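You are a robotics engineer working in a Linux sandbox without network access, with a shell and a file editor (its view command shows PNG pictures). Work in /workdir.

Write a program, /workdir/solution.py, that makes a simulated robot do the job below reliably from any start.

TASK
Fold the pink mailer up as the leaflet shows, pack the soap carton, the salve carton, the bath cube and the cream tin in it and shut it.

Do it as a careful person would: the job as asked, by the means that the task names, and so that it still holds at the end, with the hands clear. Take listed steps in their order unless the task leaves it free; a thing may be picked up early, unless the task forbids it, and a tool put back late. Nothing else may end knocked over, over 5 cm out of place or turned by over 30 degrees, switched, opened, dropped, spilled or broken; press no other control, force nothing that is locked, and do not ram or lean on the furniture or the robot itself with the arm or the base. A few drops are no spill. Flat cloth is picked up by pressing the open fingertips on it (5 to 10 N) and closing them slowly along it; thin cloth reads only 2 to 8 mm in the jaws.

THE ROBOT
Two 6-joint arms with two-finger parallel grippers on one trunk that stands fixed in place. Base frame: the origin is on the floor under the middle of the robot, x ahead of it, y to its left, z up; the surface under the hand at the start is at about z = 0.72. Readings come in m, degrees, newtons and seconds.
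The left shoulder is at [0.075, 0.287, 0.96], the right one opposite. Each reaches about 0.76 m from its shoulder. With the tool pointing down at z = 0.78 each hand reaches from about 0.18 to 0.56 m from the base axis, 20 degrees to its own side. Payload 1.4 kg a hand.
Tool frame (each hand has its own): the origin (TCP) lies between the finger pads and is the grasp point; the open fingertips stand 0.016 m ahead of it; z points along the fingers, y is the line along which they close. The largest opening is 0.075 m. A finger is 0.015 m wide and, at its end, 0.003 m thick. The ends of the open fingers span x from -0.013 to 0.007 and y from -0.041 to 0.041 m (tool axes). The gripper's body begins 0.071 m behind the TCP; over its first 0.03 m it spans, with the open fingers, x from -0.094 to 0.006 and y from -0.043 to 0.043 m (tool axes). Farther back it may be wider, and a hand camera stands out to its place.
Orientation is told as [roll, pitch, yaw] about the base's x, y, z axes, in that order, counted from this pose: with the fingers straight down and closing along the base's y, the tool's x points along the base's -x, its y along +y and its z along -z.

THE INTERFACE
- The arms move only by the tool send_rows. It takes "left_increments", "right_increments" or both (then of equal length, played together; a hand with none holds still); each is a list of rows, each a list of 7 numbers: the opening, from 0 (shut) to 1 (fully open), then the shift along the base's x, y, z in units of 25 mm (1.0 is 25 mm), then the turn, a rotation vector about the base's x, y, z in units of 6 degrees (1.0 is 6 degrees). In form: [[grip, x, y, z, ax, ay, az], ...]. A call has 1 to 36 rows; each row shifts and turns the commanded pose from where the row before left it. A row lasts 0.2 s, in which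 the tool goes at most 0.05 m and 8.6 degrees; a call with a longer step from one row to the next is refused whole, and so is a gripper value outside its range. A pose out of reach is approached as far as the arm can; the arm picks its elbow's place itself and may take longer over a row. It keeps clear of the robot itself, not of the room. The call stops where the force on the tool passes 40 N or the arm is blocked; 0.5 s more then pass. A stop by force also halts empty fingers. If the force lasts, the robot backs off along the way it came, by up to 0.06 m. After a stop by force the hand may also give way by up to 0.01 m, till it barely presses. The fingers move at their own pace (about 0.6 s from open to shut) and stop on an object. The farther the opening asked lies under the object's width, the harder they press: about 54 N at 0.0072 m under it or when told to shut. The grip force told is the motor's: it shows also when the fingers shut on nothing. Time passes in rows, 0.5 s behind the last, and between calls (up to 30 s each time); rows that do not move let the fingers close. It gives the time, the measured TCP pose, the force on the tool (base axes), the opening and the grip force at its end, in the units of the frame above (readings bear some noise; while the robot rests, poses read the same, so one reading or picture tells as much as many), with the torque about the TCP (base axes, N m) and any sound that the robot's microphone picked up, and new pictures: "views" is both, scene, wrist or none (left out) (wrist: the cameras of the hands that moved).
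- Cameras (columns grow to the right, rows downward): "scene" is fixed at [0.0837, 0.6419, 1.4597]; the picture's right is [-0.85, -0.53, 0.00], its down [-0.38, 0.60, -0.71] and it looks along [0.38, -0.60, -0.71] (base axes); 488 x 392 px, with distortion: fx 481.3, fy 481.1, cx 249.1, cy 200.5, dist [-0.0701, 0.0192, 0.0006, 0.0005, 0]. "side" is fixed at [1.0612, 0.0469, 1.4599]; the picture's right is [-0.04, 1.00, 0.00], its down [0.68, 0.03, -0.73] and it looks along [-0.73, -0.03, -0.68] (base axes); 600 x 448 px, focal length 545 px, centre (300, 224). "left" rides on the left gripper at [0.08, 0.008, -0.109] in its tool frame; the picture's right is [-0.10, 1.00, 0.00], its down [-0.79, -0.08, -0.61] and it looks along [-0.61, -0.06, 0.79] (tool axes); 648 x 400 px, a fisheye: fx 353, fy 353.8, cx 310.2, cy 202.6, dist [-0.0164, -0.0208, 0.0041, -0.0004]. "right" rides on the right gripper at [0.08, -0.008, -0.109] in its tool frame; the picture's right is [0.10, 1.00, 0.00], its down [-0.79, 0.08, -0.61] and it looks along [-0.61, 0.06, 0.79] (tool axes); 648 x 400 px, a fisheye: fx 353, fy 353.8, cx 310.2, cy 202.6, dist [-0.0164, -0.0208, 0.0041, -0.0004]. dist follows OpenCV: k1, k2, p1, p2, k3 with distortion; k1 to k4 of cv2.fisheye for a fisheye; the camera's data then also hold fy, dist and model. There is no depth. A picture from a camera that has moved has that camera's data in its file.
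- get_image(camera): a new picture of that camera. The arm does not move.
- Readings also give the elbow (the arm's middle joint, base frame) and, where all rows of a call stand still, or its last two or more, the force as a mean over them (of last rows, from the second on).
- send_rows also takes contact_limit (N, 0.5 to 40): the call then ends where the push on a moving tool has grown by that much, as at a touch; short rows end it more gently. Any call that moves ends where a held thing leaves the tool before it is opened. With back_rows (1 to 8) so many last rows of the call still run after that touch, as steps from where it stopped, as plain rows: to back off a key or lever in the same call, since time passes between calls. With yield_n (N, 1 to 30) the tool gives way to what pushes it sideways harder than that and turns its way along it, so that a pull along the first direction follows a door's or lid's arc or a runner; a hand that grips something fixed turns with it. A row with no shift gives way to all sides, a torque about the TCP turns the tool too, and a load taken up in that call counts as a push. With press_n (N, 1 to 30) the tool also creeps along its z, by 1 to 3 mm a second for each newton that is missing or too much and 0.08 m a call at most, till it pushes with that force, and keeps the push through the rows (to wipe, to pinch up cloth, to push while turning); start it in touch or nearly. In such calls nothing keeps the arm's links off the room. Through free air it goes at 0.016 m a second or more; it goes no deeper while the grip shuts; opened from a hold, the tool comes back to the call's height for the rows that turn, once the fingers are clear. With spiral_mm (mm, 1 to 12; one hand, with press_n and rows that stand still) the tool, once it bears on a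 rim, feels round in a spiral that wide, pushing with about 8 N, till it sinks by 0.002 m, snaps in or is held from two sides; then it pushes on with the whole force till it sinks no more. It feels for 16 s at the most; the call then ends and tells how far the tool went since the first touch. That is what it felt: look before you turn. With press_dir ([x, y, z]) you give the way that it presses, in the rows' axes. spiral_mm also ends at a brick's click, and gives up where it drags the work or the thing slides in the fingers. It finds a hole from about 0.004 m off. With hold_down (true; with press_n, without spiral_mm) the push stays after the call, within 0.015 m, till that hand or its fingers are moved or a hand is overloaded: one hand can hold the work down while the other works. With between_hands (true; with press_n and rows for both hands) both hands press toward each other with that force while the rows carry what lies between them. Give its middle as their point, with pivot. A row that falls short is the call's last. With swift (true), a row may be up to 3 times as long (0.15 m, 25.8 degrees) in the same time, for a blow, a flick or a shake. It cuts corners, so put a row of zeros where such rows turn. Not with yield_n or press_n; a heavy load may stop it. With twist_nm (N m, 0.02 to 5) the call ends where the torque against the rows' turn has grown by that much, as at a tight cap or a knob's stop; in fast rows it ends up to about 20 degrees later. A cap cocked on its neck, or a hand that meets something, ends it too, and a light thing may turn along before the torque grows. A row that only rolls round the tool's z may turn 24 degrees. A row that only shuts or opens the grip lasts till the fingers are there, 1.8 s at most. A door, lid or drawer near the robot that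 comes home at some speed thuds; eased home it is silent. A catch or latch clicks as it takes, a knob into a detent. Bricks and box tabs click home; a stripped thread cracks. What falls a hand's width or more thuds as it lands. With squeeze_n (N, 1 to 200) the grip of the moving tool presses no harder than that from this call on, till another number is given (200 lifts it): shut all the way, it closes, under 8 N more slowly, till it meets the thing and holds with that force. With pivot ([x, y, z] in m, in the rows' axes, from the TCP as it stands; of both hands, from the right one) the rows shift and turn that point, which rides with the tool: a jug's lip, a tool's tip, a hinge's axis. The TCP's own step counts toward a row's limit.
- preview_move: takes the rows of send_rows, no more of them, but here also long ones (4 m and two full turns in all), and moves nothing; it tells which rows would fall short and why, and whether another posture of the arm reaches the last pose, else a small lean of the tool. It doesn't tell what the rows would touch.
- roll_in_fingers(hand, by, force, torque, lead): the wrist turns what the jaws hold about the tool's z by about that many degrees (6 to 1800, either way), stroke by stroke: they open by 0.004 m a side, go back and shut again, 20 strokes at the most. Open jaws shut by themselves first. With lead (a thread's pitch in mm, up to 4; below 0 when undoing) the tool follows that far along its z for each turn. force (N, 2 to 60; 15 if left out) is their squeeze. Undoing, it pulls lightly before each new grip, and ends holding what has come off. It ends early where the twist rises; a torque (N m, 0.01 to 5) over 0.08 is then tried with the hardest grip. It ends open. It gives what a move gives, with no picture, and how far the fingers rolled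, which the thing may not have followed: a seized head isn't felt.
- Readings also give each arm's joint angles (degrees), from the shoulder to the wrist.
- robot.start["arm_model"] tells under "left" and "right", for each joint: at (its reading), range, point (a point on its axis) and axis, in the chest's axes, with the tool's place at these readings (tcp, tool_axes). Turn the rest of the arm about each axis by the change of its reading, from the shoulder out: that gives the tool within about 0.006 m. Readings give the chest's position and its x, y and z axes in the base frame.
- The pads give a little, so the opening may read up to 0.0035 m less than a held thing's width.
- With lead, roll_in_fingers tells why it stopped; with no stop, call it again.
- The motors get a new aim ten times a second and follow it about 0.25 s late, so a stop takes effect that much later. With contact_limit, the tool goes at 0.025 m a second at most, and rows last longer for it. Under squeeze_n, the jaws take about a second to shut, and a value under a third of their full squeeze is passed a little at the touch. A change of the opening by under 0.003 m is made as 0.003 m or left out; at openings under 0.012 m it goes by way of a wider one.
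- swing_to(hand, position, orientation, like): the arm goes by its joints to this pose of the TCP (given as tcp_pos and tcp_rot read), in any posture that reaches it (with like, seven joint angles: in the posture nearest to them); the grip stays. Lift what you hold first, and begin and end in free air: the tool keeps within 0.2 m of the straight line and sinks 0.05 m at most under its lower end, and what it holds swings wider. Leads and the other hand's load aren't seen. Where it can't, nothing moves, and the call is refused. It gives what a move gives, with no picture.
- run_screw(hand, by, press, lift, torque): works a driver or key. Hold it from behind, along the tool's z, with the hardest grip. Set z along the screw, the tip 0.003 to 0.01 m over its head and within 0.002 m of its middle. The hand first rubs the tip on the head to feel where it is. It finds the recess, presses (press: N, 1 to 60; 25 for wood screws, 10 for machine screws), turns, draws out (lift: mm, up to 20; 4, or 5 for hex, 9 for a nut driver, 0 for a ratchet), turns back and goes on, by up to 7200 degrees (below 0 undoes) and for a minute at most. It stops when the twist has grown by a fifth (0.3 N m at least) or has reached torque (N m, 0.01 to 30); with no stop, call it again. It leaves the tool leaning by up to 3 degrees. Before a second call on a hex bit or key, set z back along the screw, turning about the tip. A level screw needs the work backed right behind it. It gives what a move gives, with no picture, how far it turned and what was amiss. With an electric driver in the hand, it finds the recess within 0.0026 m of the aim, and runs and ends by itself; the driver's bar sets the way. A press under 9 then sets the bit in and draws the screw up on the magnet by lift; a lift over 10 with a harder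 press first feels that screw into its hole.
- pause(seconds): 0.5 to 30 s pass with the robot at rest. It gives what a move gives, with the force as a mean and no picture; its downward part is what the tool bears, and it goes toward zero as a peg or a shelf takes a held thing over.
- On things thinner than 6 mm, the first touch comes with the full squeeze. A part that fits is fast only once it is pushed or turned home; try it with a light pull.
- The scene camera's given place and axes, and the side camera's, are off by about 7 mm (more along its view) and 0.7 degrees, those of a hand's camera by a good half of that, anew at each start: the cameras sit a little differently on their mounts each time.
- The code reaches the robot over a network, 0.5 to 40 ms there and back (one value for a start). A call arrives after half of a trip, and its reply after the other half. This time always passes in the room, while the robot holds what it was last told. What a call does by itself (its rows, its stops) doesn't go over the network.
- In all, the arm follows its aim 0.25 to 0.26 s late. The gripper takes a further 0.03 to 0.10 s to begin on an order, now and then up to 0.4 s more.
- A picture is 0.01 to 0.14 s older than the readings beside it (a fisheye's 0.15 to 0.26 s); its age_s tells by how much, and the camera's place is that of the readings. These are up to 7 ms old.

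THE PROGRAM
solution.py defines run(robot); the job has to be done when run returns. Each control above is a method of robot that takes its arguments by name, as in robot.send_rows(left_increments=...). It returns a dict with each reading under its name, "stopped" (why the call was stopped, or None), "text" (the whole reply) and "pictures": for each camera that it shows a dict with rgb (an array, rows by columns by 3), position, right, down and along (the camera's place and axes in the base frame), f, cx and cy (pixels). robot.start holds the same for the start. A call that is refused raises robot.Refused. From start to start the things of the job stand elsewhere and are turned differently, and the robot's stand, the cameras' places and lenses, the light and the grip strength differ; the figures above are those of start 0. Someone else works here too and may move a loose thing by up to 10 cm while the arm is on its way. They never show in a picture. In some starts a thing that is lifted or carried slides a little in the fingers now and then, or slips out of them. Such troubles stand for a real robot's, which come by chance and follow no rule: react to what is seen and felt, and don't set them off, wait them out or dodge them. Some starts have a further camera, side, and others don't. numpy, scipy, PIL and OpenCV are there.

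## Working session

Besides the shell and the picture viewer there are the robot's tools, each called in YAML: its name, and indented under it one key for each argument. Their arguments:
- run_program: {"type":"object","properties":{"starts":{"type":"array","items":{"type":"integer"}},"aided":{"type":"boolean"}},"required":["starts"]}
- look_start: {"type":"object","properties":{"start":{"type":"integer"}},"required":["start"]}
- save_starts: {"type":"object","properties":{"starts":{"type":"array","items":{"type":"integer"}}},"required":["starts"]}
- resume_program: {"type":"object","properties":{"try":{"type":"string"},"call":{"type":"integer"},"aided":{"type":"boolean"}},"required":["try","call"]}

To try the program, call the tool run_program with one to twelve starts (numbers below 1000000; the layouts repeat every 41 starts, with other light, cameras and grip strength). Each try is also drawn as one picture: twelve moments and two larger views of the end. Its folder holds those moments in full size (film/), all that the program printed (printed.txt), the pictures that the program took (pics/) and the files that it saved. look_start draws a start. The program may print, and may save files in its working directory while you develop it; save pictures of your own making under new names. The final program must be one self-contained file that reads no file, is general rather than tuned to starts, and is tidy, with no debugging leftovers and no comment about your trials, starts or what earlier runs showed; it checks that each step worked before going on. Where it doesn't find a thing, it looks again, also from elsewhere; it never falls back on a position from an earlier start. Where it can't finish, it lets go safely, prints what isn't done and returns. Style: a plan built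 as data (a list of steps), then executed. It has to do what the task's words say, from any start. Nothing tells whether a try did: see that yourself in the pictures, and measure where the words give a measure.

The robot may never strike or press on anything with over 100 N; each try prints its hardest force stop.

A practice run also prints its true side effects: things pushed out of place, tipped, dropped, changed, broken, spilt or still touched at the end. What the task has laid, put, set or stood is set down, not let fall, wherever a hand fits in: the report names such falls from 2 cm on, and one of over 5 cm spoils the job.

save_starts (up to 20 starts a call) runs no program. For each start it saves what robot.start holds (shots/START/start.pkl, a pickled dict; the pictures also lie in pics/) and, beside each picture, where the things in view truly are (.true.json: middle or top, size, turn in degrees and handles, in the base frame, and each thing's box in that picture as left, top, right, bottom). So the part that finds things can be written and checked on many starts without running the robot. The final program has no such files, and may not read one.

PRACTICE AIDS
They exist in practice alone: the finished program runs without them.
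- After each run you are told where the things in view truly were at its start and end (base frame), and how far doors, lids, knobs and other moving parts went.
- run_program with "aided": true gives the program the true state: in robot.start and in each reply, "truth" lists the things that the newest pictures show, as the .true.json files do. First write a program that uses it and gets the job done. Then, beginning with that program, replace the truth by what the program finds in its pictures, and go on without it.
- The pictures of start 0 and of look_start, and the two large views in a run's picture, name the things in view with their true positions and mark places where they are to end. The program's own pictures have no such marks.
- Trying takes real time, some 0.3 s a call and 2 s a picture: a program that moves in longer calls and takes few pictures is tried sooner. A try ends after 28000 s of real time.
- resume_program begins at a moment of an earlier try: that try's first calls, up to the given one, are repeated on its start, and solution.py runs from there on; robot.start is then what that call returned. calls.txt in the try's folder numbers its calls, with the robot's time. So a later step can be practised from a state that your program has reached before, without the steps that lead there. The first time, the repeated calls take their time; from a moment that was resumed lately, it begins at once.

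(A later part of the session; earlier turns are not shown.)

View /tmp/a.png

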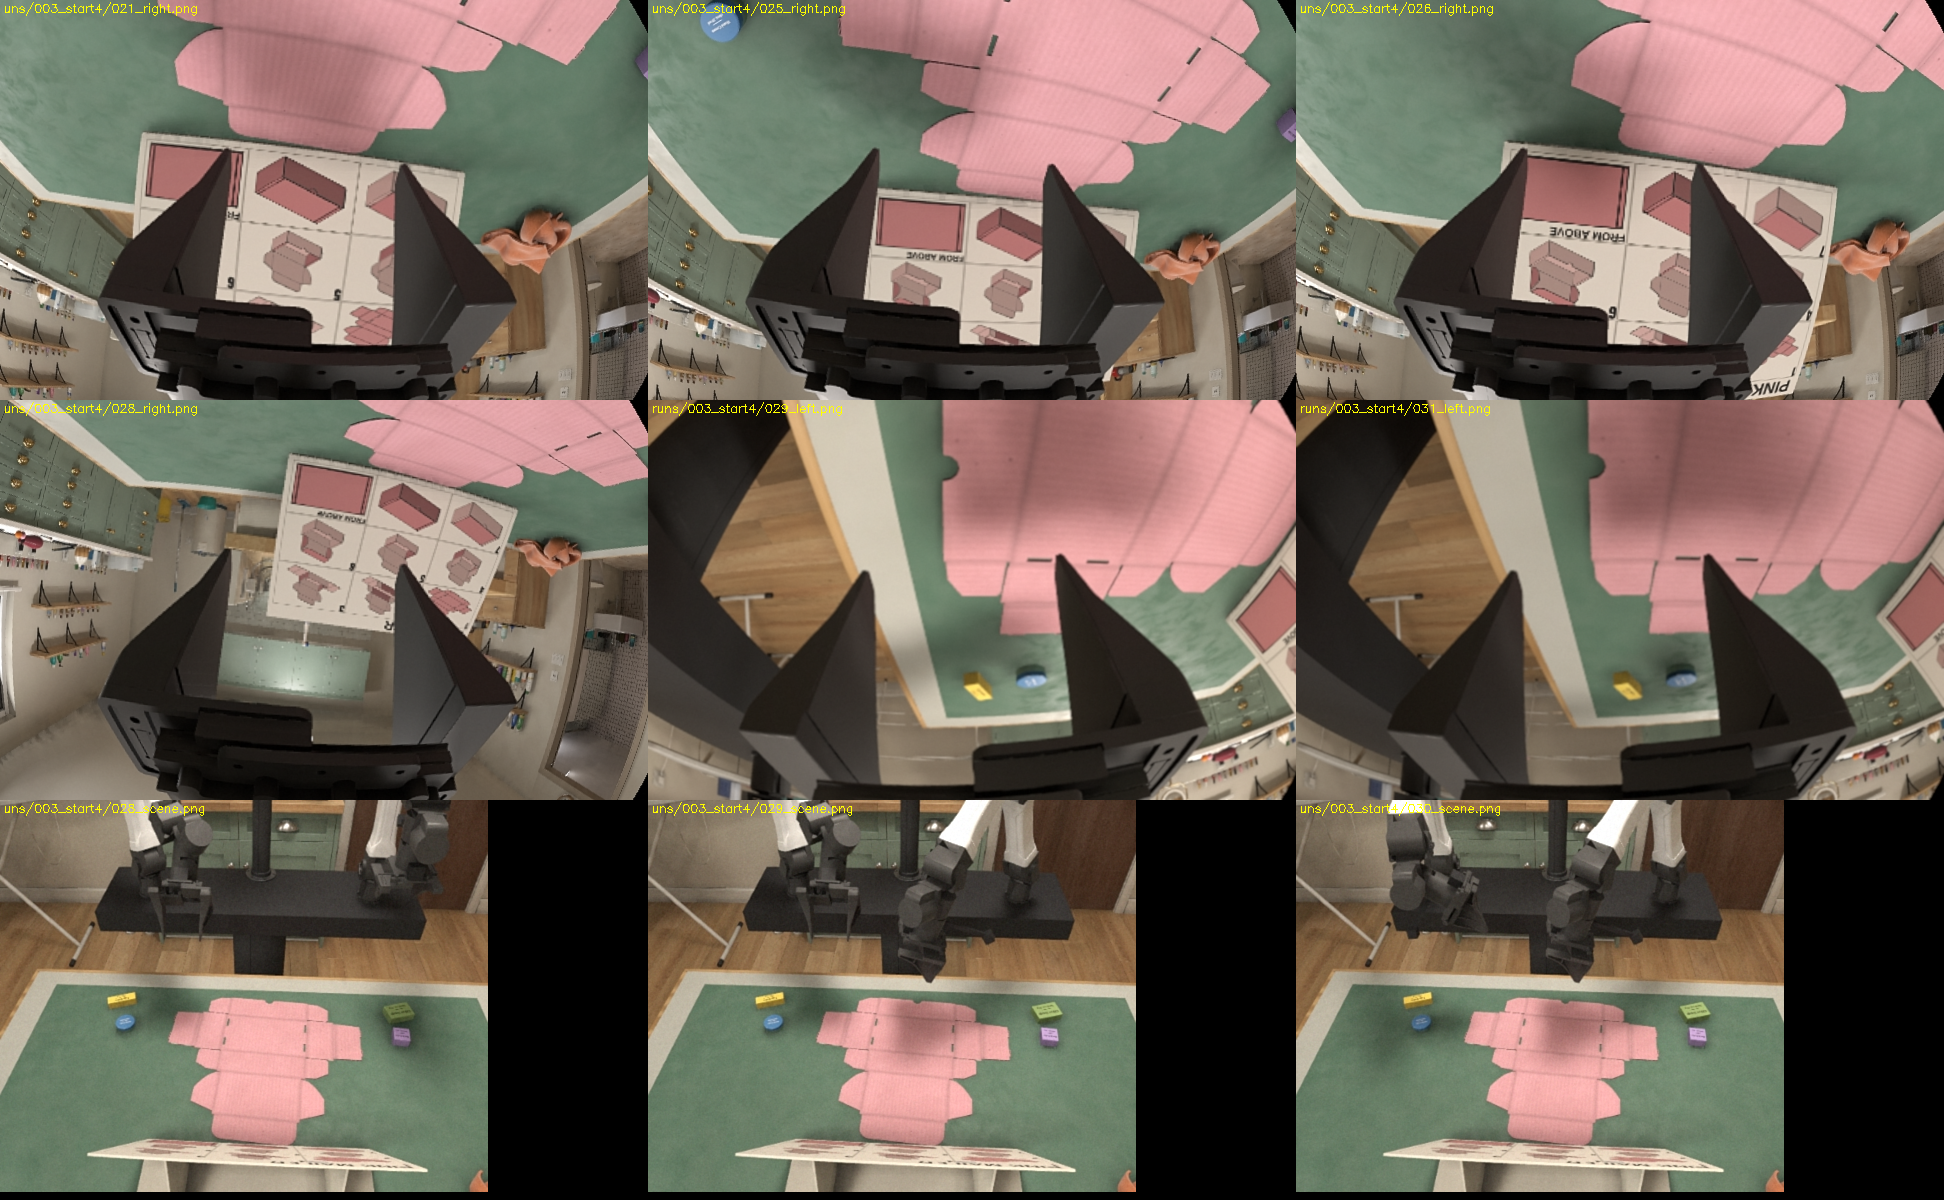

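```bash
cd /workdir; cat > dev/geo.py <<'E'
import math
import cv2
import numpy as np
from scipy.spatial.transform import Rotation

# ---------------------------------------------------------------- geometry
# Lengths are in millimetres and angles in degrees throughout.

DOWN = np.diag([-1.0, 1.0, -1.0])
X, Y, Z = np.eye(3)


def unit(v):
    v = np.asarray(v, float)
    return v / (np.linalg.norm(v, axis=-1, keepdims=True) + 1e-12)


def turn(vector):
    """Rotation matrix of a rotation vector."""
    return cv2.Rodrigues(np.radians(np.asarray(vector, float)))[0]


def turn_of(matrix):
    return Rotation.from_matrix(matrix).as_rotvec(degrees=True)


def frame(rotation=np.eye(3), origin=(0, 0, 0)):
    pose = np.eye(4)
    pose[:3, :3], pose[:3, 3] = rotation, origin
    return pose


def inverse(pose):
    return frame(pose[:3, :3].T, -pose[:3, :3].T @ pose[:3, 3])


def carry(pose, points):
    return np.asarray(points, float) @ pose[:3, :3].T + pose[:3, 3]


def about(point, vector):
    """The rigid motion that turns about an axis through a point."""
    rotation, point = turn(vector), np.asarray(point, float)
    return frame(rotation, point - rotation @ point)


def nudge(six):
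    return frame(turn(six[3:6]), six[:3])


def blend(a, b, share):
    rotation = turn(share * turn_of(b[:3, :3] @ a[:3, :3].T)) @ a[:3, :3]
    return frame(rotation, a[:3, 3] + share * (b[:3, 3] - a[:3, 3]))


def wrap(angle, period=360.0):
    return (angle + period / 2) % period - period / 2


def camera_pose(picture):
    u, _, vt = np.linalg.svd(np.array([picture['right'], picture['down'], picture['along']], float).T)
    return frame(u @ vt, 1000 * np.asarray(picture['position'], float))


def project(picture, pose, points):
    """Pixels of points for a camera at that pose; NaN where they cannot be seen."""
    p = (np.asarray(points, float) - pose[:3, 3]) @ pose[:3, :3]
    k = picture.get('dist')
    radius = np.hypot(p[..., 0], p[..., 1]) + 1e-9
    angle = np.arctan2(radius, p[..., 2])
    if picture.get('model') == 'fisheye':
        a = np.minimum(angle, 1.45)
        s = a * a
        scale = a * (1 + s * (k[0] + s * (k[1] + s * (k[2] + s * k[3])))) / radius
        x, y = p[..., 0] * scale, p[..., 1] * scale
    else:
        scale = np.tan(np.minimum(angle, 0.95)) / radius
        x, y = p[..., 0] * scale, p[..., 1] * scale
        if k is not None:
            s = x * x + y * y
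            gain = 1 + s * (k[0] + s * (k[1] + s * k[4]))
            x, y = (x * gain + 2 * k[2] * x * y + k[3] * (s + 2 * x * x),
                    y * gain + k[2] * (s + 2 * y * y) + 2 * k[3] * x * y)
    return np.stack([picture['f'] * x + picture['cx'], picture.get('fy', picture['f']) * y + picture['cy']], -1)


def rays(picture, pose, pixels):
    """Directions of the lines of sight through pixels."""
    pixels = np.asarray(pixels, float).reshape(-1, 1, 2)
    lens = np.array([[picture['f'], 0, picture['cx']], [0, picture.get('fy', picture['f']), picture['cy']], [0, 0, 1]])
    k = picture.get('dist')
    if picture.get('model') == 'fisheye':
        flat = cv2.fisheye.undistortPoints(pixels, lens, np.asarray(k, float))
    else:
        flat = cv2.undistortPoints(pixels, lens, None if k is None else np.asarray(k, float))
    flat = flat.reshape(-1, 2)
    return unit(np.c_[flat, np.ones(len(flat))]) @ pose[:3, :3].T


def sample(image, pixels, border=0):
    pixels = np.asarray(pixels, np.float32)
    return cv2.remap(image, pixels[..., 0], pixels[..., 1], cv2.INTER_LINEAR, borderValue=border)
E
cat > dev/model.py <<'E'
from geo import *

# ---------------------------------------------------------------- the mailer
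# Its frame: the origin is on the table under the middle of the bottom, x points
# to its right side, y to its back, z up.

CARD = 2.7


def mirrored(half):
    return half + [(-x, y) for x, y in reversed(half) if x]


def arc(x, y, radius, begin, end, count=5):
    return [(x + radius * math.cos(a), y + radius * math.sin(a)) for a in np.radians(np.linspace(begin, end, count))]


def die_cut():
    """Panels as name: (parent, point of the crease, its axis, outline in the flat blank)."""
    panels = {
        'bottom': (None, (0, 0), Z, mirrored([(98.3, -54), (98.3, 54)])),
        'front': ('bottom', (0, -54), -X, mirrored(arc(0, -112, 11, 90, 0) + [(95, -112), (95, -54)])),
        'back': ('bottom', (0, 54), X, mirrored([(95, 54), (95, 111.7)])),
        'lid': ('back', (0, 111.7), X, mirrored([(87, 111.7), (87, 216.2)])),
        'tuck': ('lid', (0, 216.2), X, mirrored([(82, 216.2)] + arc(64, 249.3, 18, 0, 90))),
    }
    ear = [(95, 57), (145, 57), (145, 96), (120, 110), (95, 110)]
    wing = [(87, 115), (103, 119), (118, 132), (130, 150), (136, 169), (136, 192), (87, 211)]
    for side, s in (('R', 1), ('L', -1)):
        def own(points, sy=1):
            return [(s * x, sy * y) for x, y in points]
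        panels.update({
            'front ear' + side: ('front', (s * 95, 0), -s * Y, own(ear, -1)),
            'back ear' + side: ('back', (s * 95, 0), -s * Y, own(ear)),
            'outer' + side: ('bottom', (s * 98.3, 0), -s * Y, own([(98.3, -54), (156.3, -54), (156.3, 54), (98.3, 54)])),
            'top' + side: ('outer' + side, (s * 156.3, 0), -s * Y, own([(156.3, -54), (163, -54), (163, 54), (156.3, 54)])),
            'inner' + side: ('top' + side, (s * 163, 0), -s * Y, own([(163, -50), (220, -50), (220, 50), (163, 50)])),
            'wing' + side: ('lid', (s * 87, 0), -s * Y, own(wing)),
        })
    return panels


PANELS = die_cut()
NAMES = list(PANELS)


def panel_poses(angles):
    """The motion of each panel out of the flat blank, in the mailer's frame."""
    poses = {'bottom': np.eye(4)}
    for name, (parent, point, axis, _) in PANELS.items():
        if parent:
            poses[name] = poses[parent] @ about((*point, CARD / 2), axis * angles.get(name, 0.0))
    return poses


def rims(step=5.0):
    """Points along the rims of both faces of each panel: place, direction, panel, and the faces' loops."""
    places, directions, owners, loops = [], [], [], []
    for index, (_, _, _, outline) in enumerate(PANELS.values()):
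        corners = np.array(outline, float)
        ring, along = [], []
        for a, b in zip(corners, np.roll(corners, -1, 0)):
            count = max(1, round(np.linalg.norm(b - a) / step))
            for share in (np.arange(count) + 0.5) / count:
                ring.append(a + share * (b - a))
                along.append(unit(b - a))
        for height in (0.0, CARD):
            places += [(*p, height) for p in ring]
            directions += [(*d, 0.0) for d in along]
            owners += [index] * len(ring)
        dense = np.concatenate([np.linspace(a, b, max(1, round(np.linalg.norm(b - a) / 12)), endpoint=False)
                                for a, b in zip(corners, np.roll(corners, -1, 0))])
        loops += [(index, np.c_[dense, np.full(len(dense), height)]) for height in (0.0, CARD / 2, CARD)]
    return np.array(places), np.array(directions), np.array(owners), loops


RIM, RIM_ALONG, RIM_OWNER, FACES = rims()
E
cat > dev/fit0.py <<'E'
from model import *
import pickle,glob,json
def load(s):
    d=pickle.load(open(f'/workdir/shots/{s}/start.pkl','rb'));T={}
    for f in glob.glob(f'/workdir/shots/{s}/pics/*.true.json'):
        for t in json.load(open(f))['things']: T[t['name']]=t
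    return d,T
def mframe(T):
    m=T['pink mailer'];return frame(turn(Z*m['yaw']),[m['centre'][0]*1000,m['centre'][1]*1000,720])
def redness(rgb):
    f=rgb.astype(np.float32)
    return (f[...,0]-f[...,1])/(f[...,0]+f[...,1]+10)
def rect(p,C,ur=(-250,250),vr=(-140,290),z=CARD,res=0.5,img=None):
    U,V=np.meshgrid(np.arange(ur[0],ur[1],res),np.arange(vr[1],vr[0],-res))
    return sample(p['rgb'] if img is None else img,project(p,C,np.stack([U,V,0*U+z],-1)))
def silhouette(p,C,poses):
    m=np.zeros(p['rgb'].shape[:2],np.uint8)
    for i,l in FACES:
        cv2.fillPoly(m,[np.round(project(p,C,carry(poses[NAMES[i]],l))*16).astype(np.int32)],255,shift=4)
    return m
def fit_flat(p,C,reaches=(40,30,20,12,8,5,4,4)):
    poses=panel_poses({});f=p['rgb'].astype(np.float32)
    red=redness(p['rgb']);diff=f[...,0]-f[...,1];val=f.max(-1)
    for reach in reaches:
        m=silhouette(p,C,poses)
        q=project(p,C,RIM);t=unit(project(p,C,RIM+RIM_ALONG)-q);n=np.c_[t[:,1],-t[:,0]]
        a=sample(m,(q+1.5*n)[None],128)[0];b=sample(m,(q-1.5*n)[None],128)[0]
        n[a>b]*=-1
        far=sample(m,(q+4*n)[None],128)[0]
        ok=(np.minimum(a,b)<60)&(np.maximum(a,b)>200)&(far<30)
        half=np.array([ (project(p,C,RIM*[1,1,0]+[0,0,CARD]-RIM*[0,0,1])-q)[i]@n[i] for i in range(0)])
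        other=project(p,C,RIM*[1,1,-1]+[0,0,CARD]); ok&=((other-q)*n).sum(1)<=0
        idx=np.where(ok)[0];q=q[idx];n=n[idx]
        s=np.arange(-reach-3,reach+3.1,.5)
        pts=q[:,None]+s[None,:,None]*n[:,None]
        D=sample(diff,pts,np.nan);V=sample(val,pts,np.nan);Rr=sample(red,pts,np.nan)
        g=D[:,4:-8]-D[:,8:-4]
        good=(Rr[:,:-12]>.09)&(Rr[:,12:]<.04)&(V[:,12:]>70)&(V[:,:-12]>100)
        g=np.where(good,g,0);g=np.nan_to_num(g)
        j=(g/(1+(s[6:-6]/reach)**2)).argmax(1);r=np.arange(len(j));k=g[r,j]>15
        w=np.clip(j[:,None]+np.arange(-3,4),0,g.shape[1]-1);gw=np.maximum(g[r[:,None],w]-.5*g[r,j][:,None],0)
        off=(gw*s[6:-6][w]).sum(1)/(gw.sum(1)+1e-9)
        idx=idx[k];n=n[k];tgt=q[k]+off[k,None]*n
        if len(idx)<30: return C,0,9
        for it in range(3):
            res=lambda x:((project(p,nudge(x)@C,RIM[idx])-tgt)*n).sum(1)
            r0=res(np.zeros(6));J=np.array([(res(e*.01)-r0)/.01 for e in np.eye(6)]).T
            W=1/(1+(r0/(reach/5))**2)
            H=J.T@(J*W[:,None])+np.diag([1e-3]*3+[.05]*3)*reach
            C=nudge(-np.linalg.solve(H,J.T@(W*r0)))@C
    return C,len(idx),float(np.median(abs(r0)))
if __name__=='__main__':
    acc=0;cnt=0
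    for s in range(40):
        d,T=load(s);M=mframe(T)
        for c in ['left','right']:
            p=d['pictures'][c];C0=inverse(M)@camera_pose(p);C,n,e=fit_flat(p,C0)
            E=inverse(C0)@C
            if s<12: print(s,c,n,round(e,2),(M[:3,:3]@(C[:3,3]-C0[:3,3])).round(1),turn_of(M[:3,:3]@C[:3,:3]@C0[:3,:3].T@M[:3,:3].T).round(1))
            if n>150 and e<.6:
                im=rect(p,C,res=.3).astype(np.float32);w=cv2.erode((im.max(-1)>75).astype(np.uint8),np.ones((15,15)))[...,None]
                acc=acc+im*w;cnt=cnt+w.astype(int)
    im=(acc/np.maximum(cnt,1)).astype(np.uint8)[...,::-1].copy()
    np.save('/tmp/avg.npy',im)
    im=im[:,im.shape[1]//2-100:].copy()
    for n,(_,_,_,o) in PANELS.items():
        o=np.array(o);cv2.polylines(im,[np.round(np.c_[(o[:,0]+30)/.3,(290-o[:,1])/.3]).astype(np.int32)],True,(255,0,0),1)
    cv2.imwrite('/tmp/a.png',im)
E
cd dev; time python3 fit0.py
```

```text
0 left 202 0.33 [-1.1 -7.9 -0.7] [ 0.9 -1.8  1.7]
0 right 237 0.24 [ 8.8 -6.  11.5] [-3.5  3.8 -1.9]
1 left 297 0.27 [-5.7 -9.3  0.7] [ 0.5 -3.   2.9]
1 right 245 0.31 [1.7 4.1 4. ] [-0.9  0.1 -3.1]
2 left 278 0.33 [-3.6 -4.9  0.3] [-0.8 -1.   1.1]
2 right 203 0.38 [-4.1 -2.9 -0.8] [-0.6 -0.4  3.7]
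3 left 201 0.17 [-23.2   2.1  -2.3] [ 1.3 -2.5  1.9]
3 right 256 0.27 [ 2.   0.1 -7.5] [ 0.4 -2.2  1.8]
4 left 271 0.3 [ 5.4 -2.2 -4.8] [0.9 0.5 1.6]
4 right 242 0.29 [ 6.2 -7.4 10.2] [-1.1  2.8  1.4]
5 left 253 0.32 [ 8.6 -1.9 -1.8] [-0.2  1.7  1.8]
5 right 226 0.31 [-0.9  4.9 -2.9] [ 0.5 -0.3 -2.8]
6 left 283 0.31 [-3.8  7.1  8.3] [ 0.4 -0.  -2.7]
6 right 281 0.32 [4.2 1.1 1. ] [-1.2  1.3 -1.6]
7 left 251 0.27 [6.4 0.2 8.4] [0.6 2.5 1.3]
7 right 259 0.36 [ -7.    2.  -14.7] [ 0.  -3.9 -0.7]
8 left 225 0.23 [-0.3 -7.7 -5.3] [-1.9 -1.5  2.2]
8 right 262 0.4 [-4.5  3.7 -7.2] [-0.3 -3.5  0.8]
9 left 252 0.24 [ 1.6 13.   4. ] [ 1.9 -0.5 -5.6]
9 right 241 0.34 [ 0.1  5.7 -7.3] [ 1.1  0.2 -0.7]
10 left 235 0.26 [ 5.5 11.6  7.2] [-0.6  2.1 -2.6]
10 right 253 0.35 [5.1 4.  0.6] [ 2.2 -0.  -2.5]
11 left 237 0.31 [1.9 4.9 0.9] [ 1.1  1.2 -0.6]
11 right 288 0.32 [-7.8  9.2 -3.5] [-1.4 -2.5 -3. ]
real	0m51.603s
user	0m36.904s
sys	0m10.131s
```

View /tmp/a.png

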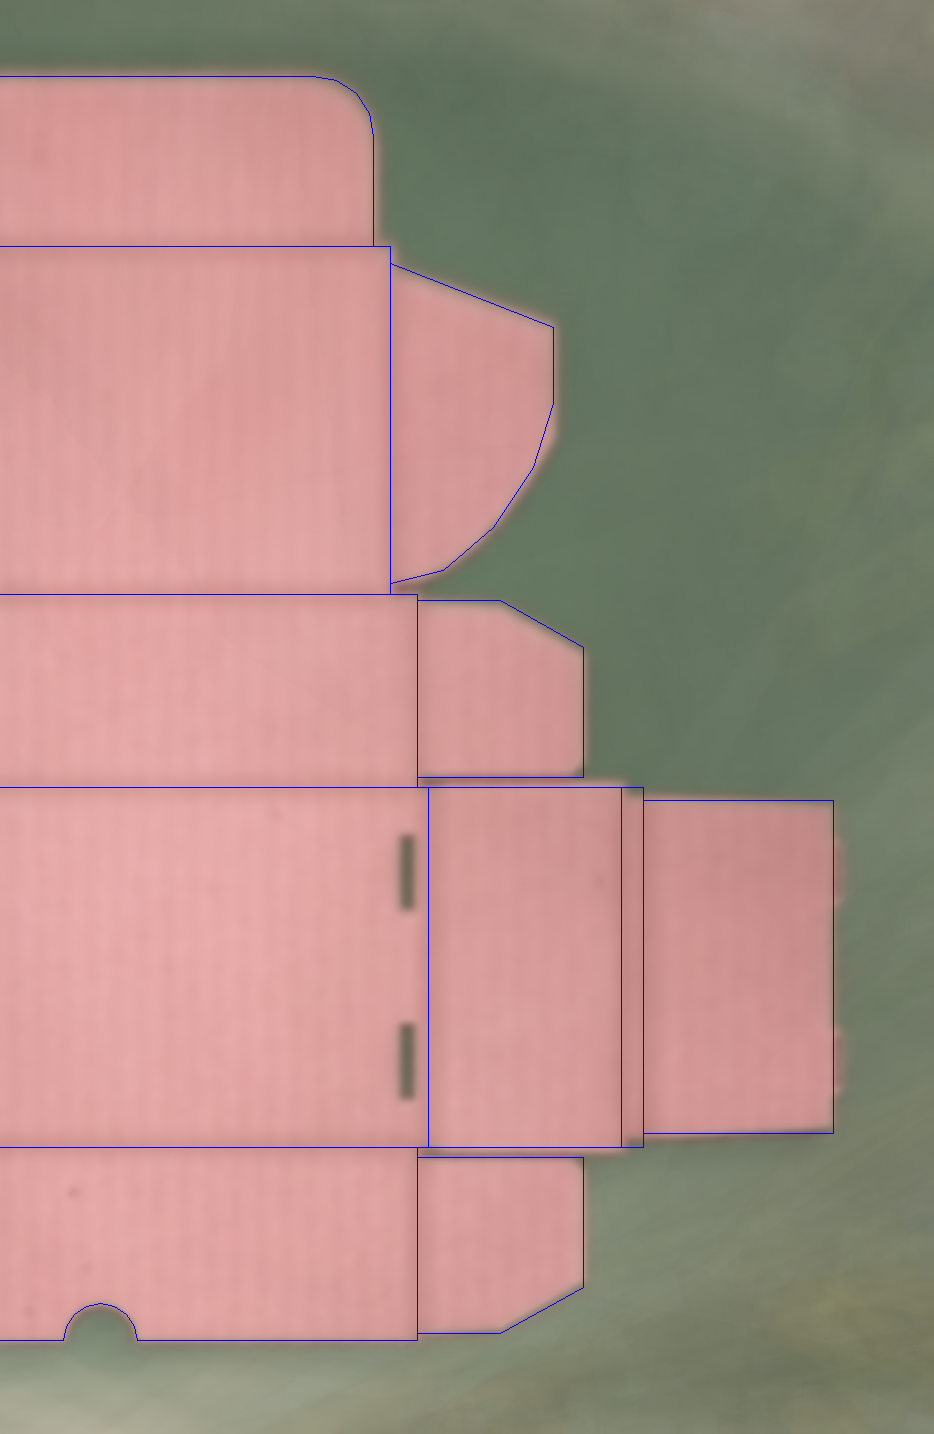

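```bash
cd /workdir/dev; python3 - <<'E'
s=open('model.py').read()
s=s.replace("own([(98.3, -54), (156.3, -54), (156.3, 54), (98.3, 54)])","own([(98.3, -55.3), (156.3, -55.3), (156.3, 55.3), (98.3, 55.3)])")
s=s.replace("own([(156.3, -54), (163, -54), (163, 54), (156.3, 54)])","own([(156.3, -51), (163, -51), (163, 51), (156.3, 51)])")
s=s.replace("own([(163, -50), (220, -50), (220, 50), (163, 50)])","own(inner)")
s=s.replace("    wing = [(87, 115), (103, 119), (118, 132), (130, 150), (136, 169), (136, 192), (87, 211)]\n","""    wing = [(87, 115), (103, 119), (118, 131), (130, 147.5), (136, 161), (136, 192), (87, 211)]
    inner = [(163, 51), (219.7, 50), (219.7, 39), (222.3, 37), (222.3, 20), (219.7, 18)]
    inner += [(x, -y) for x, y in reversed(inner)]
""")
open('model.py','w').write(s)
E
cat > kin.py <<'E'
from geo import *

# ---------------------------------------------------------------- the arms


class Arm:
    """Kinematics of one arm, from the model that the robot gives."""

    def __init__(self, model, chest):
        moving = [i for i, (low, high) in enumerate(model['range']) if high > low]
        self.moving = moving
        self.limits = np.array(model['range'], float)[moving]
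        self.axes = unit(np.array(model['axis'], float)[moving])
        self.points = 1000 * (np.array(model['point'], float)[moving] + chest)
        self.home = np.array(model['at'], float)[moving]
        u, _, vt = np.linalg.svd(np.array(model['tool_axes'], float).T)
        self.tool = frame(u @ vt, 1000 * (np.array(model['tcp'], float) + chest))
        base, shoulder, elbow, wrist, yoke, flange = self.points
        centre = flange + self.axes[5] * ((yoke - flange) @ self.axes[5])
        self.centre = carry(inverse(self.tool), centre)
        self.lengths = [np.linalg.norm(b - a) for a, b in ((shoulder, elbow), (elbow, wrist), (wrist, centre))]
        self.offset = np.linalg.norm((shoulder - base)[:2])
        self.zero = np.zeros(6)
        self.zero = self.home - self.joints(self.tool)

    def chain(self, joints):
        """The tool's pose, and each joint's point and axis."""
        motion, points, axes = np.eye(4), [], []
        for point, axis, angle in zip(self.points, self.axes, joints - self.home):
            points.append(carry(motion, point))
            axes.append(motion[:3, :3] @ axis)
            motion = motion @ about(point, axis * angle)
        return motion @ self.tool, np.array(points), np.array(axes)

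    def joints(self, pose):
        """Joint angles for a tool pose; None where the arm is too short."""
        upper, fore, link = self.lengths
        centre = carry(pose, self.centre) - [*self.points[0, :2], self.points[1, 2]]
        heading = math.atan2(centre[1], centre[0])
        out = np.array([math.cos(heading), math.sin(heading), 0.0])
        across = np.array([-out[1], out[0], 0.0])
        along = pose[:3, 2]
        pitch = math.atan2(along @ out, along[2]) % (2 * math.pi)
        r = centre @ out - self.offset - link * math.sin(pitch)
        h = centre[2] - link * math.cos(pitch)
        cosine = (r * r + h * h - upper ** 2 - fore ** 2) / (2 * upper * fore)
        if abs(cosine) > 1:
            return None
        bend = math.acos(cosine)
        lift = math.atan2(r, h) - math.atan2(fore * math.sin(bend), upper + fore * math.cos(bend))
        hinge = out * math.cos(pitch) - Z * math.sin(pitch)
        side = self.axes[0, 2]
        angles = [side * heading, lift, bend, pitch - lift - bend, side * math.asin(along @ across),
                  side * math.atan2(-pose[:3, 1] @ hinge, pose[:3, 0] @ hinge)]
        return np.degrees(angles) + self.zero

    def margin(self, pose):
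        """How many degrees the joints keep from their limits, and the elbow from being straight."""
        joints = self.joints(pose)
        if joints is None:
            return -90.0
        return min(*(joints - self.limits[:, 0]), *(self.limits[:, 1] - joints), joints[2] - self.zero[2] - 8)


def tool_pose(reading, hand):
    rotation = Rotation.from_euler('xyz', reading[hand + '_tcp_rot'], degrees=True).as_matrix()
    return frame(rotation @ DOWN, 1000 * np.array(reading[hand + '_tcp_pos']))
E
cat > /tmp/t.py <<'E'
import sys; sys.path.insert(0,'/workdir/dev')
from kin import *
import pickle
L=pickle.load(open('/workdir/runs/003_start4/log.pkl','rb'))
np.set_printoptions(precision=2,suppress=True)
for h in ('left','right'):
    A=Arm(L[0]['arm_model'][h],np.array(L[0]['chest position']));print(A.zero,A.lengths,A.centre,A.offset)
    for r in L[18:]:
        q=np.array(r[h+'_joint angles'])[A.moving];T=tool_pose(r,h)
        print(A.joints(T)-q,A.chain(q)[0][:3,3]-T[:3,3])
E
python3 /tmp/t.py
```

```text
[ -0.     0.01  13.76 -13.77  89.18   0.  ] [np.float64(264.00685597158264), np.float64(252.20906010688824), np.float64(74.02334039201024)] [ -43.98    0.02 -166.32] 20.03521899056758
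[-0.05  0.02  0.04 -0.06 -0.62 -0.04] [-0.12 -0.19  0.26]
[ 0.03  0.05 -0.   -0.04 -0.62 -0.07] [-0.22  0.06  0.16]
[-0.04  0.05 -0.   -0.04 -0.62 -0.04] [-0.22 -0.19  0.16]
[-0.04  0.05 -0.   -0.04 -0.62 -0.04] [-0.22 -0.19  0.16]
[-0.04  0.07 -0.05 -0.02 -0.62 -0.04] [-0.32 -0.19  0.06]
[-0.04  0.07 -0.05 -0.02 -0.62 -0.04] [-0.32 -0.19  0.06]
[-0.02  0.    0.07 -0.08 -0.62 -0.02] [-0.03 -0.09  0.32]
[ 0.02 -0.   -0.07  0.08 29.37 -0.05] [-0.03  0.18 -0.3 ]
[-0.1  -0.02 -0.06  0.03 29.45 -0.05] [-0.56 -0.13 -0.4 ]
[ -0.     0.01  13.74 -13.75  89.06  -0.  ] [np.float64(263.99888257339256), np.float64(252.27960678580428), np.float64(73.93510480460651)] [ -43.95   -0.04 -166.36] 19.971980372511858
[-0.02 -0.09  0.08 -0.03  0.04 -0.02] [ 0.09  0.26 -0.17]
[  0.06   0.03  -0.13   0.03 -37.63  -0.01] [-0.04 -0.48 -0.46]
[ -0.04   0.32  -0.69   0.37 -29.91   0.02] [-0.28  0.13 -0.24]
[  0.01  -0.1    0.24  -0.13 -28.8    0.02] [-0.03  0.09  0.17]
[  0.01   0.04  -0.09   0.07 -24.9   -0.07] [-0.02 -0.22 -0.11]
[ -0.02   0.01   0.01   0.04 -24.21   0.  ] [0.04 0.45 0.12]
[  0.01   0.03  -0.09   0.1  -68.08  -0.04] [-0.01 -0.2  -0.16]
[  0.07   0.05   0.02  -0.   -68.15   0.05] [ 0.26 -0.27  0.39]
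[ -0.04   0.04   0.01  -0.   112.06  -0.06] [-0.08  0.22  0.25]
```

```bash
cd /workdir/dev; sed -i 's/side \* math.asin(along @ across)/-side * math.asin(along @ across)/' kin.py; python3 /tmp/t.py | awk 'NR%4==0'
cat > rig.py <<'E'
# development harness
from kin import *
from model import *
import pickle,time
np.set_printoptions(precision=1,suppress=True,linewidth=160)
H=('left','right')
def ori(yaw=0,pitch=0,roll=0):
    """yaw about z, then pitch (tips ahead for >0) about own y, roll about own x"""
    return turn(Z*yaw)@turn(-Y*pitch)@turn(X*roll)@DOWN
class Rig:
    def __init__(s,robot,state=None):
        s.robot=robot;s.r=robot.start;s.log=[s.r];s.truth={}
        am=state['am'] if state else s.r['arm_model']
        s.am=am
        s.arm={h:Arm(am[h],np.array([0,0,.96])) for h in H}
        s.cmd={h:tool_pose(s.r,h) for h in H}
        s.grip={h:min(1,s.r[h+'_grip_width']/.075) for h in H}
        s.n=0;s.note(s.r)
    def note(s,r):
        for t in r.get('truth',[]) or []: s.truth[t['name']]=t
    def pose(s,h): return tool_pose(s.r,h)
    def q(s,h): return np.array(s.r[h+'_joint angles'])[s.arm[h].moving]
    def move(s,speed=30,rate=7,views='none',hold=0,**k):
        paths={h:k.pop(h) for h in H if h in k}
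        n=max(len(p) for p in paths.values());rows={h:[] for h in paths}
        for i in range(n):
            seg={}
            for h,p in paths.items():
                w=p[min(i,len(p)-1)]
                T,g=w if isinstance(w,tuple) else (w,s.grip[h])
                if T is None: T=s.cmd[h]
                seg[h]=(T[:3,3]-s.cmd[h][:3,3],turn_of(T[:3,:3]@s.cmd[h][:3,:3].T),s.grip[h],g);s.cmd[h]=T.copy();s.grip[h]=g
            m=int(max(max(np.linalg.norm(d)/speed,np.linalg.norm(w)/rate) for d,w,_,_ in seg.values()))+1
            for h,(d,w,g0,g) in seg.items():
                rows[h]+=[[float(g0+(g-g0)*(j+1)/m),*map(float,d/m/25),*map(float,w/m/6)] for j in range(m)]
        for h in rows: rows[h]+=[[s.grip[h],0,0,0,0,0,0]]*hold
        N=len(next(iter(rows.values())))
        for a in range(0,N,36):
            r=s.robot.send_rows(**{h+'_increments':rows[h][a:a+36] for h in rows},views=views if a+36>=N else 'none',**k)
            s.r=r;s.log.append(r);s.note(r);s.n+=1
            bad=[x for x in r if 'reach' in x or 'short' in x]
            if r['stopped'] or bad:
                print('  !!',s.n,r['stopped'],[(x,r[x]) for x in bad])
                for h in rows: s.cmd[h]=s.pose(h)
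                break
        return r
    def look(s,c):
        r=s.robot.get_image(camera=c);s.note(r);s.n+=1
        s.log.append(dict(s.r,pictures=r['pictures'],truth=r.get('truth')));return r['pictures'][c]
    def save(s): pickle.dump(s.log,open('log.pkl','wb'))
    def M(s):
        m=s.truth['pink mailer'];return frame(turn(Z*m['yaw']),[m['centre'][0]*1000,m['centre'][1]*1000,720])
E
cat > ../solution.py <<'E'
import sys; sys.path.insert(0,'/workdir/dev')
from rig import *
def run(robot):
    R=Rig(robot);rng=np.random.default_rng(1);M=R.M()
    for h,o,sg in (('left','right',1),('right','left',-1)):
        R.move(**{o:[frame(ori(),[280,-sg*330,980])]})
        k=0
        while k<22:
            T=frame(ori(rng.uniform(-110,60)*sg,rng.uniform(-30,25),rng.uniform(-30,30)),M[:3,3]+[rng.uniform(-120,120),sg*rng.uniform(-60,160),rng.uniform(50,170)])
            if min(R.arm[h].margin(blend(R.cmd[h],T,t)) for t in np.linspace(.1,1,10))<3: continue
            C=T@inverse(tool_pose(robot.start,h))@camera_pose(robot.start['pictures'][h])
            q=project(robot.start['pictures'][h],C,carry(M,RIM))
            vis=(q[:,0]>0)&(q[:,0]<648)&(q[:,1]>0)&(q[:,1]<250)
            if vis.mean()<.6 or np.ptp(RIM[vis,0])<330: continue
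            R.move(**{h:[T]},views='wrist',hold=1);k+=1
            R.log[-1]['cmd']=T
    R.save()
E
```

```text
[-0.04  0.05 -0.   -0.04  0.   -0.04] [-0.22 -0.19  0.16]
[-0.02  0.    0.07 -0.08  0.   -0.02] [-0.03 -0.09  0.32]
[-0.02 -0.09  0.08 -0.03  0.02 -0.02] [ 0.09  0.26 -0.17]
[ 0.01  0.04 -0.09  0.07 -0.04 -0.07] [-0.02 -0.22 -0.11]
[-0.04  0.04  0.01 -0.   -0.   -0.06] [-0.08  0.22  0.25]
```

run_program:
  starts: [37,36]
  aided: true

```text
start 37: the program ran to its end; ended at 111 s after 46 calls; force stops 0; side effects: none; picture: runs/004_start37/film.png
truly, at the start (base frame, m): pink mailer middle [0.366, -0.018, 0.721], turned -85.0 degrees; soap carton middle [0.311, 0.261, 0.73], turned -88.0 degrees; pink mailer inside top [0.37, -0.017, 0.723], turned -85.0 degrees; salve carton middle [0.319, -0.34, 0.73], turned -75.0 degrees; bath cube middle [0.396, 0.298, 0.731], turned -88.0 degrees; cream tin middle [0.391, -0.326, 0.729], turned -92.0 degrees; pink mailer left outer wall middle [0.354, 0.109, 0.721], turned to -0.0 degrees (shut 90.0, open 0.0); pink mailer left wall top middle [0.351, 0.141, 0.721], turned to 0.0 degrees (shut 90.0, open 0.0); pink mailer left front ear middle [0.274, 0.092, 0.721], turned to -0.0 degrees (shut 90.0, open 0.0); pink mailer right inner wall middle [0.384, -0.209, 0.721], turned to 0.0 degrees (shut 90.0, open 0.0); pink mailer right wall top middle [0.381, -0.177, 0.721], turned to 0.0 degrees (shut 90.0, open 0.0); pink mailer left inner wall middle [0.348, 0.173, 0.721], turned to 0.0 degrees (shut 90.0, open 0.0); pink mailer right front ear middle [0.296, -0.144, 0.721], turned to -0.0 degrees (shut 90.0, open 0.0); pink mailer right outer wall middle [0.378, -0.145,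 0.721], turned to -0.0 degrees (shut 90.0, open 0.0); pink mailer left back ear middle [0.436, 0.108, 0.721], turned to 0.0 degrees (shut 90.0, open 0.0); pink mailer front wall middle [0.284, -0.026, 0.721], turned to 0.0 degrees (shut 90.0, open 0.0)
truly, at the end (base frame, m): pink mailer middle [0.366, -0.018, 0.721], turned -85.0 degrees; soap carton middle [0.311, 0.261, 0.73], turned -88.0 degrees; pink mailer inside top [0.37, -0.017, 0.723], turned -85.0 degrees; salve carton middle [0.319, -0.34, 0.73], turned -75.0 degrees; bath cube middle [0.396, 0.298, 0.731], turned -88.0 degrees; cream tin middle [0.391, -0.326, 0.729], turned -92.0 degrees; pink mailer right wall top middle [0.381, -0.177, 0.721], turned to 0.0 degrees (shut 90.0, open 0.0); pink mailer right outer wall middle [0.378, -0.145, 0.721], turned to -0.0 degrees (shut 90.0, open 0.0); pink mailer right inner wall middle [0.384, -0.209, 0.721], turned to 0.0 degrees (shut 90.0, open 0.0); pink mailer right back ear middle [0.459, -0.128, 0.721], turned to 0.0 degrees (shut 90.0, open 0.0); pink mailer right front ear middle [0.296, -0.144, 0.721], turned to -0.0 degrees (shut 90.0, open 0.0); pink mailer right lid wing middle [0.541, -0.11, 0.721], turned to 0.0 degrees (shut 90.0, open 0.0); pink mailer back wall middle [0.449, -0.01, 0.721], turned to -0.0 degrees (shut 90.0, open 0.0); pink mailer front wall middle [0.284, -0.026, 0.721], turned to 0.0 degrees (shut 90.0, open 0.0); pink mailer lid middle [0.53, -0.002, 0.721], turned to -0.0 degrees (shut 90.0, open 0.0); pink mailer tuck flap middle [0.607, 0.005, 0.721], turned to -0.0 degrees (shut 90.0, open 0.0)
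truly, parts that move: pink mailer left outer wall turns from 90 (shut) to 0 (open) degrees: -0 at the start, -0 to -0 on the way, -0 at the end; pink mailer left wall top turns from 90 (shut) to 0 (open) degrees: 0 at the start, 0 to 0 on the way, 0 at the end; pink mailer left front ear turns from 90 (shut) to 0 (open) degrees: -0 at the start, -0 to -0 on the way, -0 at the end; pink mailer right inner wall turns from 90 (shut) to 0 (open) degrees: 0 at the start, 0 to 0 on the way, 0 at the end; pink mailer right wall top turns from 90 (shut) to 0 (open) degrees: 0 at the start, 0 to 0 on the way, 0 at the end; pink mailer left inner wall turns from 90 (shut) to 0 (open) degrees: 0 at the start, 0 to 0 on the way, 0 at the end; pink mailer right front ear turns from 90 (shut) to 0 (open) degrees: -0 at the start, -0 to -0 on the way, -0 at the end; pink mailer right outer wall turns from 90 (shut) to 0 (open) degrees: -0 at the start, -0 to -0 on the way, -0 at the end

start 36: the program ran to its end; ended at 111 s after 46 calls; force stops 0; side effects: none; picture: runs/004_start36/film.png
truly, at the start (base frame, m): pink mailer middle [0.393, -0.002, 0.721], turned -104.0 degrees; soap carton middle [0.34, 0.325, 0.73], turned -70.0 degrees; pink mailer inside top [0.397, -0.003, 0.723], turned -104.0 degrees; salve carton middle [0.344, -0.314, 0.73], turned -108.0 degrees; bath cube middle [0.444, 0.35, 0.731], turned -82.0 degrees; cream tin middle [0.478, -0.275, 0.729], turned -73.0 degrees; pink mailer left front ear middle [0.342, 0.132, 0.721], turned to -0.0 degrees (shut 90.0, open 0.0); pink mailer front wall middle [0.313, 0.017, 0.721], turned to 0.0 degrees (shut 90.0, open 0.0); pink mailer left outer wall middle [0.424, 0.122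, 0.721], turned to -0.0 degrees (shut 90.0, open 0.0); pink mailer left wall top middle [0.431, 0.153, 0.721], turned to 0.0 degrees (shut 90.0, open 0.0); pink mailer left inner wall middle [0.439, 0.184, 0.721], turned to 0.0 degrees (shut 90.0, open 0.0); pink mailer right front ear middle [0.286, -0.098, 0.721], turned to -0.0 degrees (shut 90.0, open 0.0); pink mailer right outer wall middle [0.363, -0.126, 0.721], turned to -0.0 degrees (shut 90.0, open 0.0); pink mailer right wall top middle [0.355, -0.158, 0.721], turned to 0.0 degrees (shut 90.0, open 0.0); pink mailer left back ear middle [0.501, 0.093, 0.721], turned to 0.0 degrees (shut 90.0, open 0.0); pink mailer right inner wall middle [0.347, -0.188, 0.721], turned to 0.0 degrees (shut 90.0, open 0.0)
truly, at the end (base frame, m): pink mailer middle [0.393, -0.002, 0.721], turned -104.0 degrees; soap carton middle [0.34, 0.325, 0.73], turned -70.0 degrees; pink mailer inside top [0.397, -0.003, 0.723], turned -104.0 degrees; salve carton middle [0.344, -0.314, 0.73], turned -108.0 degrees; bath cube middle [0.444, 0.35, 0.731], turned -82.0 degrees; cream tin middle [0.478, -0.275, 0.729], turned -73.0 degrees; pink mailer right outer wall middle [0.363, -0.126, 0.721], turned to -0.0 degrees (shut 90.0, open 0.0); pink mailer right back ear middle [0.444, -0.137, 0.721], turned to 0.0 degrees (shut 90.0, open 0.0); pink mailer right wall top middle [0.355, -0.158, 0.721], turned to 0.0 degrees (shut 90.0, open 0.0); pink mailer back wall middle [0.474, -0.022, 0.721], turned to -0.0 degrees (shut 90.0, open 0.0); pink mailer right inner wall middle [0.347, -0.188, 0.721], turned to 0.0 degrees (shut 90.0, open 0.0); pink mailer right front ear middle [0.286, -0.098, 0.721], turned to -0.0 degrees (shut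 90.0, open 0.0); pink mailer right lid wing middle [0.528, -0.147, 0.721], turned to 0.0 degrees (shut 90.0, open 0.0); pink mailer front wall middle [0.313, 0.017, 0.721], turned to 0.0 degrees (shut 90.0, open 0.0); pink mailer lid middle [0.553, -0.041, 0.721], turned to -0.0 degrees (shut 90.0, open 0.0); pink mailer left back ear middle [0.501, 0.093, 0.721], turned to 0.0 degrees (shut 90.0, open 0.0)
truly, parts that move: pink mailer left front ear turns from 90 (shut) to 0 (open) degrees: -0 at the start, -0 to -0 on the way, -0 at the end; pink mailer front wall turns from 90 (shut) to 0 (open) degrees: 0 at the start, 0 to 0 on the way, 0 at the end; pink mailer left outer wall turns from 90 (shut) to 0 (open) degrees: -0 at the start, -0 to -0 on the way, -0 at the end; pink mailer left wall top turns from 90 (shut) to 0 (open) degrees: 0 at the start, 0 to 0 on the way, 0 at the end; pink mailer left inner wall turns from 90 (shut) to 0 (open) degrees: 0 at the start, 0 to 0 on the way, 0 at the end; pink mailer right front ear turns from 90 (shut) to 0 (open) degrees: -0 at the start, -0 to -0 on the way, -0 at the end; pink mailer right outer wall turns from 90 (shut) to 0 (open) degrees: -0 at the start, -0 to -0 on the way, -0 at the end; pink mailer right wall top turns from 90 (shut) to 0 (open) degrees: 0 at the start, 0 to 0 on the way, 0 at the end
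```

```bash
cd /workdir/dev; cat > cal0.py <<'E'
from rig import *
from fit0 import *
from scipy.optimize import least_squares
import sys,os
np.set_printoptions(precision=2,suppress=True,linewidth=170)
def data(run):
    if os.path.exists(run+'/fits.pkl'): return pickle.load(open(run+'/fits.pkl','rb'))
    L=pickle.load(open(run+'/log.pkl','rb'));M=mframe({t['name']:t for t in L[0]['truth']});D=[]
    for i,r in enumerate(L):
        for h,p in r['pictures'].items():
            if h in H and i:
                C0=inverse(M)@camera_pose(p);C,n,e=fit_flat(p,C0,(50,40,30,20,12,8,5,4,4))
                D.append(dict(h=h,T=tool_pose(r,h),q=np.array(r[h+'_joint angles']),qp=np.array(L[i-1][h+'_joint angles']),C0=camera_pose(p),C=M@C,n=n,e=e,cmd=r.get('cmd'),F=r[h+'_contact_force']))
    o=(L[0]['arm_model'],M,D);pickle.dump(o,open(run+'/fits.pkl','wb'));return o
def grav(A,q):
    T,P,ax=A.chain(q)
    ms=[(1,(P[1]+P[2])/2,1.47),(2,(P[2]+P[3])/2,.98),(3,P[3]*.5+.5*carry(T,A.centre),.47),(4,carry(T,A.centre),.4),(5,carry(T,[-44,0,-95]),.55),(5,carry(T,[60,0,-110]),.08)]
    return np.array([sum(ax[j]@np.cross((p-P[j])/1000,[0,0,-9.81*m]) for k,p,m in ms if k>=j) for j in range(6)])
if __name__=='__main__':
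  for run in sys.argv[1:]:
    am,M,D=data(run)
    for h in H:
        A=Arm(am[h],np.array([0,0,.96]));d=[x for x in D if x['h']==h and x['e']<.45 and x['n']>110]
        print(run,h,len(d))
        mount=inverse(d[0]['T'])@d[0]['C0']
        for x in d:
            x['j']=A.joints(x['T']);x['g']=grav(A,x['j']);x['s']=np.sign(x['j']-x['qp'][A.moving])
        def res(p,mode):
            o=[]
            for x in d:
                q=x['j']+p[:6]+(mode>0)*p[15:21]*x['g']+(mode>1)*p[21:27]*x['s']+(mode>2)*p[27:33]*np.tanh(x['g']/.1)
                T=A.chain(q)[0];Tt=M@nudge([p[12],p[13],0,0,0,p[14]])@inverse(M)@x['C']@inverse(mount@nudge(p[6:12]))
                o+=[*(Tt[:3,3]-T[:3,3]),*(3*turn_of(Tt[:3,:3]@T[:3,:3].T))]
            return np.r_[o,p[:6]*.2,p[6:9]*.25,p[9:12]*2,p[12:15]*2,p[15:]*.3]
        for mode in range(4):
            s=least_squares(res,np.zeros(33),args=(mode,),loss='soft_l1');r=s.fun[:6*len(d)].reshape(-1,6)
            print(mode,np.sqrt((r**2).mean(0))/[1,1,1,3,3,3],'off',s.x[:6],'cam',s.x[6:12],s.x[12:15]);
            if mode>1:print('    ',s.x[15:21],s.x[21:27],s.x[27:])
E
python3 cal0.py ../runs/004_start37 ../runs/004_start36
```

```text
../runs/004_start37 left 22
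0 [1.11 1.24 0.83 0.2  0.29 0.2 ] off [ 0.64  0.14  0.32 -0.73  1.82  0.53] cam [ 3.38 -0.62 -0.87 -0.58  0.14 -0.01] [-0.31 -0.29  0.24]
1 [1.01 1.26 0.79 0.19 0.22 0.18] off [ 0.61 -0.49 -0.27 -0.49  1.73  0.45] cam [ 3.37 -1.68  0.56 -0.63  0.2   0.03] [-0.33 -0.29  0.18]
2 [0.99 0.75 0.71 0.17 0.2  0.2 ] off [ 0.64 -0.29 -0.21 -0.58  1.77  0.42] cam [ 3.59 -1.2  -0.57 -0.62  0.15 -0.  ] [-0.14 -0.14  0.14]
     [-0.    0.05  0.07  0.62  0.26  2.45] [-0.16 -0.03  0.05 -0.   -0.07 -0.1 ] [0. 0. 0. 0. 0. 0.]
3 [0.99 0.74 0.72 0.16 0.2  0.19] off [ 0.63 -0.2   0.01 -0.55  1.77  0.45] cam [ 3.6  -1.28 -0.52 -0.65  0.16 -0.  ] [-0.15 -0.15  0.16]
     [0.   0.06 0.01 0.33 0.19 0.05] [-0.15 -0.03  0.05 -0.   -0.07 -0.11] [ 0.   -0.09  0.    0.1   0.    0.59]
../runs/004_start37 right 22
0 [0.9  1.09 1.38 0.16 0.26 0.18] off [ 0.6  -0.35  0.78 -3.5   0.59  0.78] cam [-0.75  2.02 -3.2  -0.02  0.02  0.06] [-0.4   8.42  0.6 ]
1 [0.99 0.99 0.66 0.19 0.25 0.18] off [ 0.69 -2.52  1.97 -3.47  0.37  0.55] cam [-0.18  0.66 -1.85 -0.01 -0.05 -0.02] [-0.38  5.15  0.95]
2 [0.78 0.85 0.67 0.16 0.25 0.13] off [ 0.67 -2.19  1.8  -3.58  0.38  0.52] cam [-0.24  1.25 -2.49  0.02 -0.03 -0.01] [-0.38  5.68  0.96]
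     [-0.    0.14 -0.09  0.42  1.44  0.02] [-0.09 -0.09 -0.13 -0.11  0.04  0.03] [0. 0. 0. 0. 0. 0.]
3 [0.78 0.82 0.66 0.15 0.26 0.13] off [ 0.69 -1.6   1.31 -3.59  0.39  0.5 ] cam [-0.24  1.23 -2.45  0.02 -0.03 -0.  ] [-0.37  5.35  1.  ]
     [-0.    0.15 -0.09  0.45 -0.53 -0.03] [-0.09 -0.09 -0.13 -0.11  0.01  0.03] [ 0.   -0.69  0.57 -0.01  0.37 -0.  ]
../runs/004_start36 left 22
0 [0.85 1.25 1.37 0.17 0.15 0.26] off [ 0.68  0.12  0.48  1.12  2.07 -1.83] cam [-1.31  0.18 -1.9   0.09  0.33  0.35] [-0.29 -8.28  0.18]
1 [0.82 1.25 1.34 0.15 0.13 0.24] off [ 0.66  0.13 -0.49  1.22  2.05 -1.89] cam [-1.2  -0.24 -1.38  0.07  0.35  0.37] [-0.3  -8.07  0.11]
2 [0.64 0.73 1.13 0.18 0.19 0.18] off [ 0.56  0.76 -1.06  1.26  2.12 -1.88] cam [-1.02  0.58 -2.57  0.1   0.31  0.32] [-0.27 -5.41  0.23]
     [ 0.   -0.    0.15  0.33 -0.67  1.05] [-0.21 -0.09  0.03 -0.02 -0.08 -0.04] [0. 0. 0. 0. 0. 0.]
3 [0.62 0.72 1.12 0.18 0.18 0.17] off [ 0.56  0.5  -0.6   1.28  2.1  -1.84] cam [-1.01  0.48 -2.5   0.08  0.33  0.33] [-0.27 -5.41  0.26]
     [ 0.    0.    0.11  0.11 -2.15  0.05] [-0.2  -0.1   0.03 -0.01 -0.08 -0.04] [ 0.    0.22 -0.26  0.09  0.25  0.33]
../runs/004_start36 right 22
0 [0.95 1.13 0.8  0.2  0.24 0.16] off [ 0.37  0.1   0.39 -0.95  0.63 -1.71] cam [-0.01  1.64  1.69 -0.11 -0.27 -0.23] [-0.21  0.18  0.29]
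1 [0.91 1.12 0.68 0.2  0.21 0.15] off [ 0.32 -0.61  0.65 -0.87  0.59 -1.77] cam [ 0.22  0.89  2.57 -0.08 -0.27 -0.25] [-0.08  0.1   0.31]
2 [0.75 0.91 0.65 0.2  0.23 0.15] off [ 0.33 -0.26  0.67 -0.95  0.62 -1.8 ] cam [ 0.32  1.47  1.78 -0.15 -0.24 -0.23] [-0.14  0.14  0.35]
     [ 0.    0.04 -0.06  0.4  -0.06  0.04] [-0.11 -0.01 -0.01  0.04 -0.08 -0.02] [0. 0. 0. 0. 0. 0.]
3 [0.79 0.88 0.63 0.2  0.21 0.15] off [ 0.34 -0.19  0.49 -0.92  0.59 -1.8 ] cam [ 0.25  1.44  1.91 -0.17 -0.27 -0.24] [-0.12  0.13  0.35]
     [-0.    0.04 -0.07  0.16 -1.34  0.04] [-0.11 -0.01 -0.02  0.03 -0.11 -0.02] [-0.   -0.08  0.22  0.1   0.22  0.05]
```

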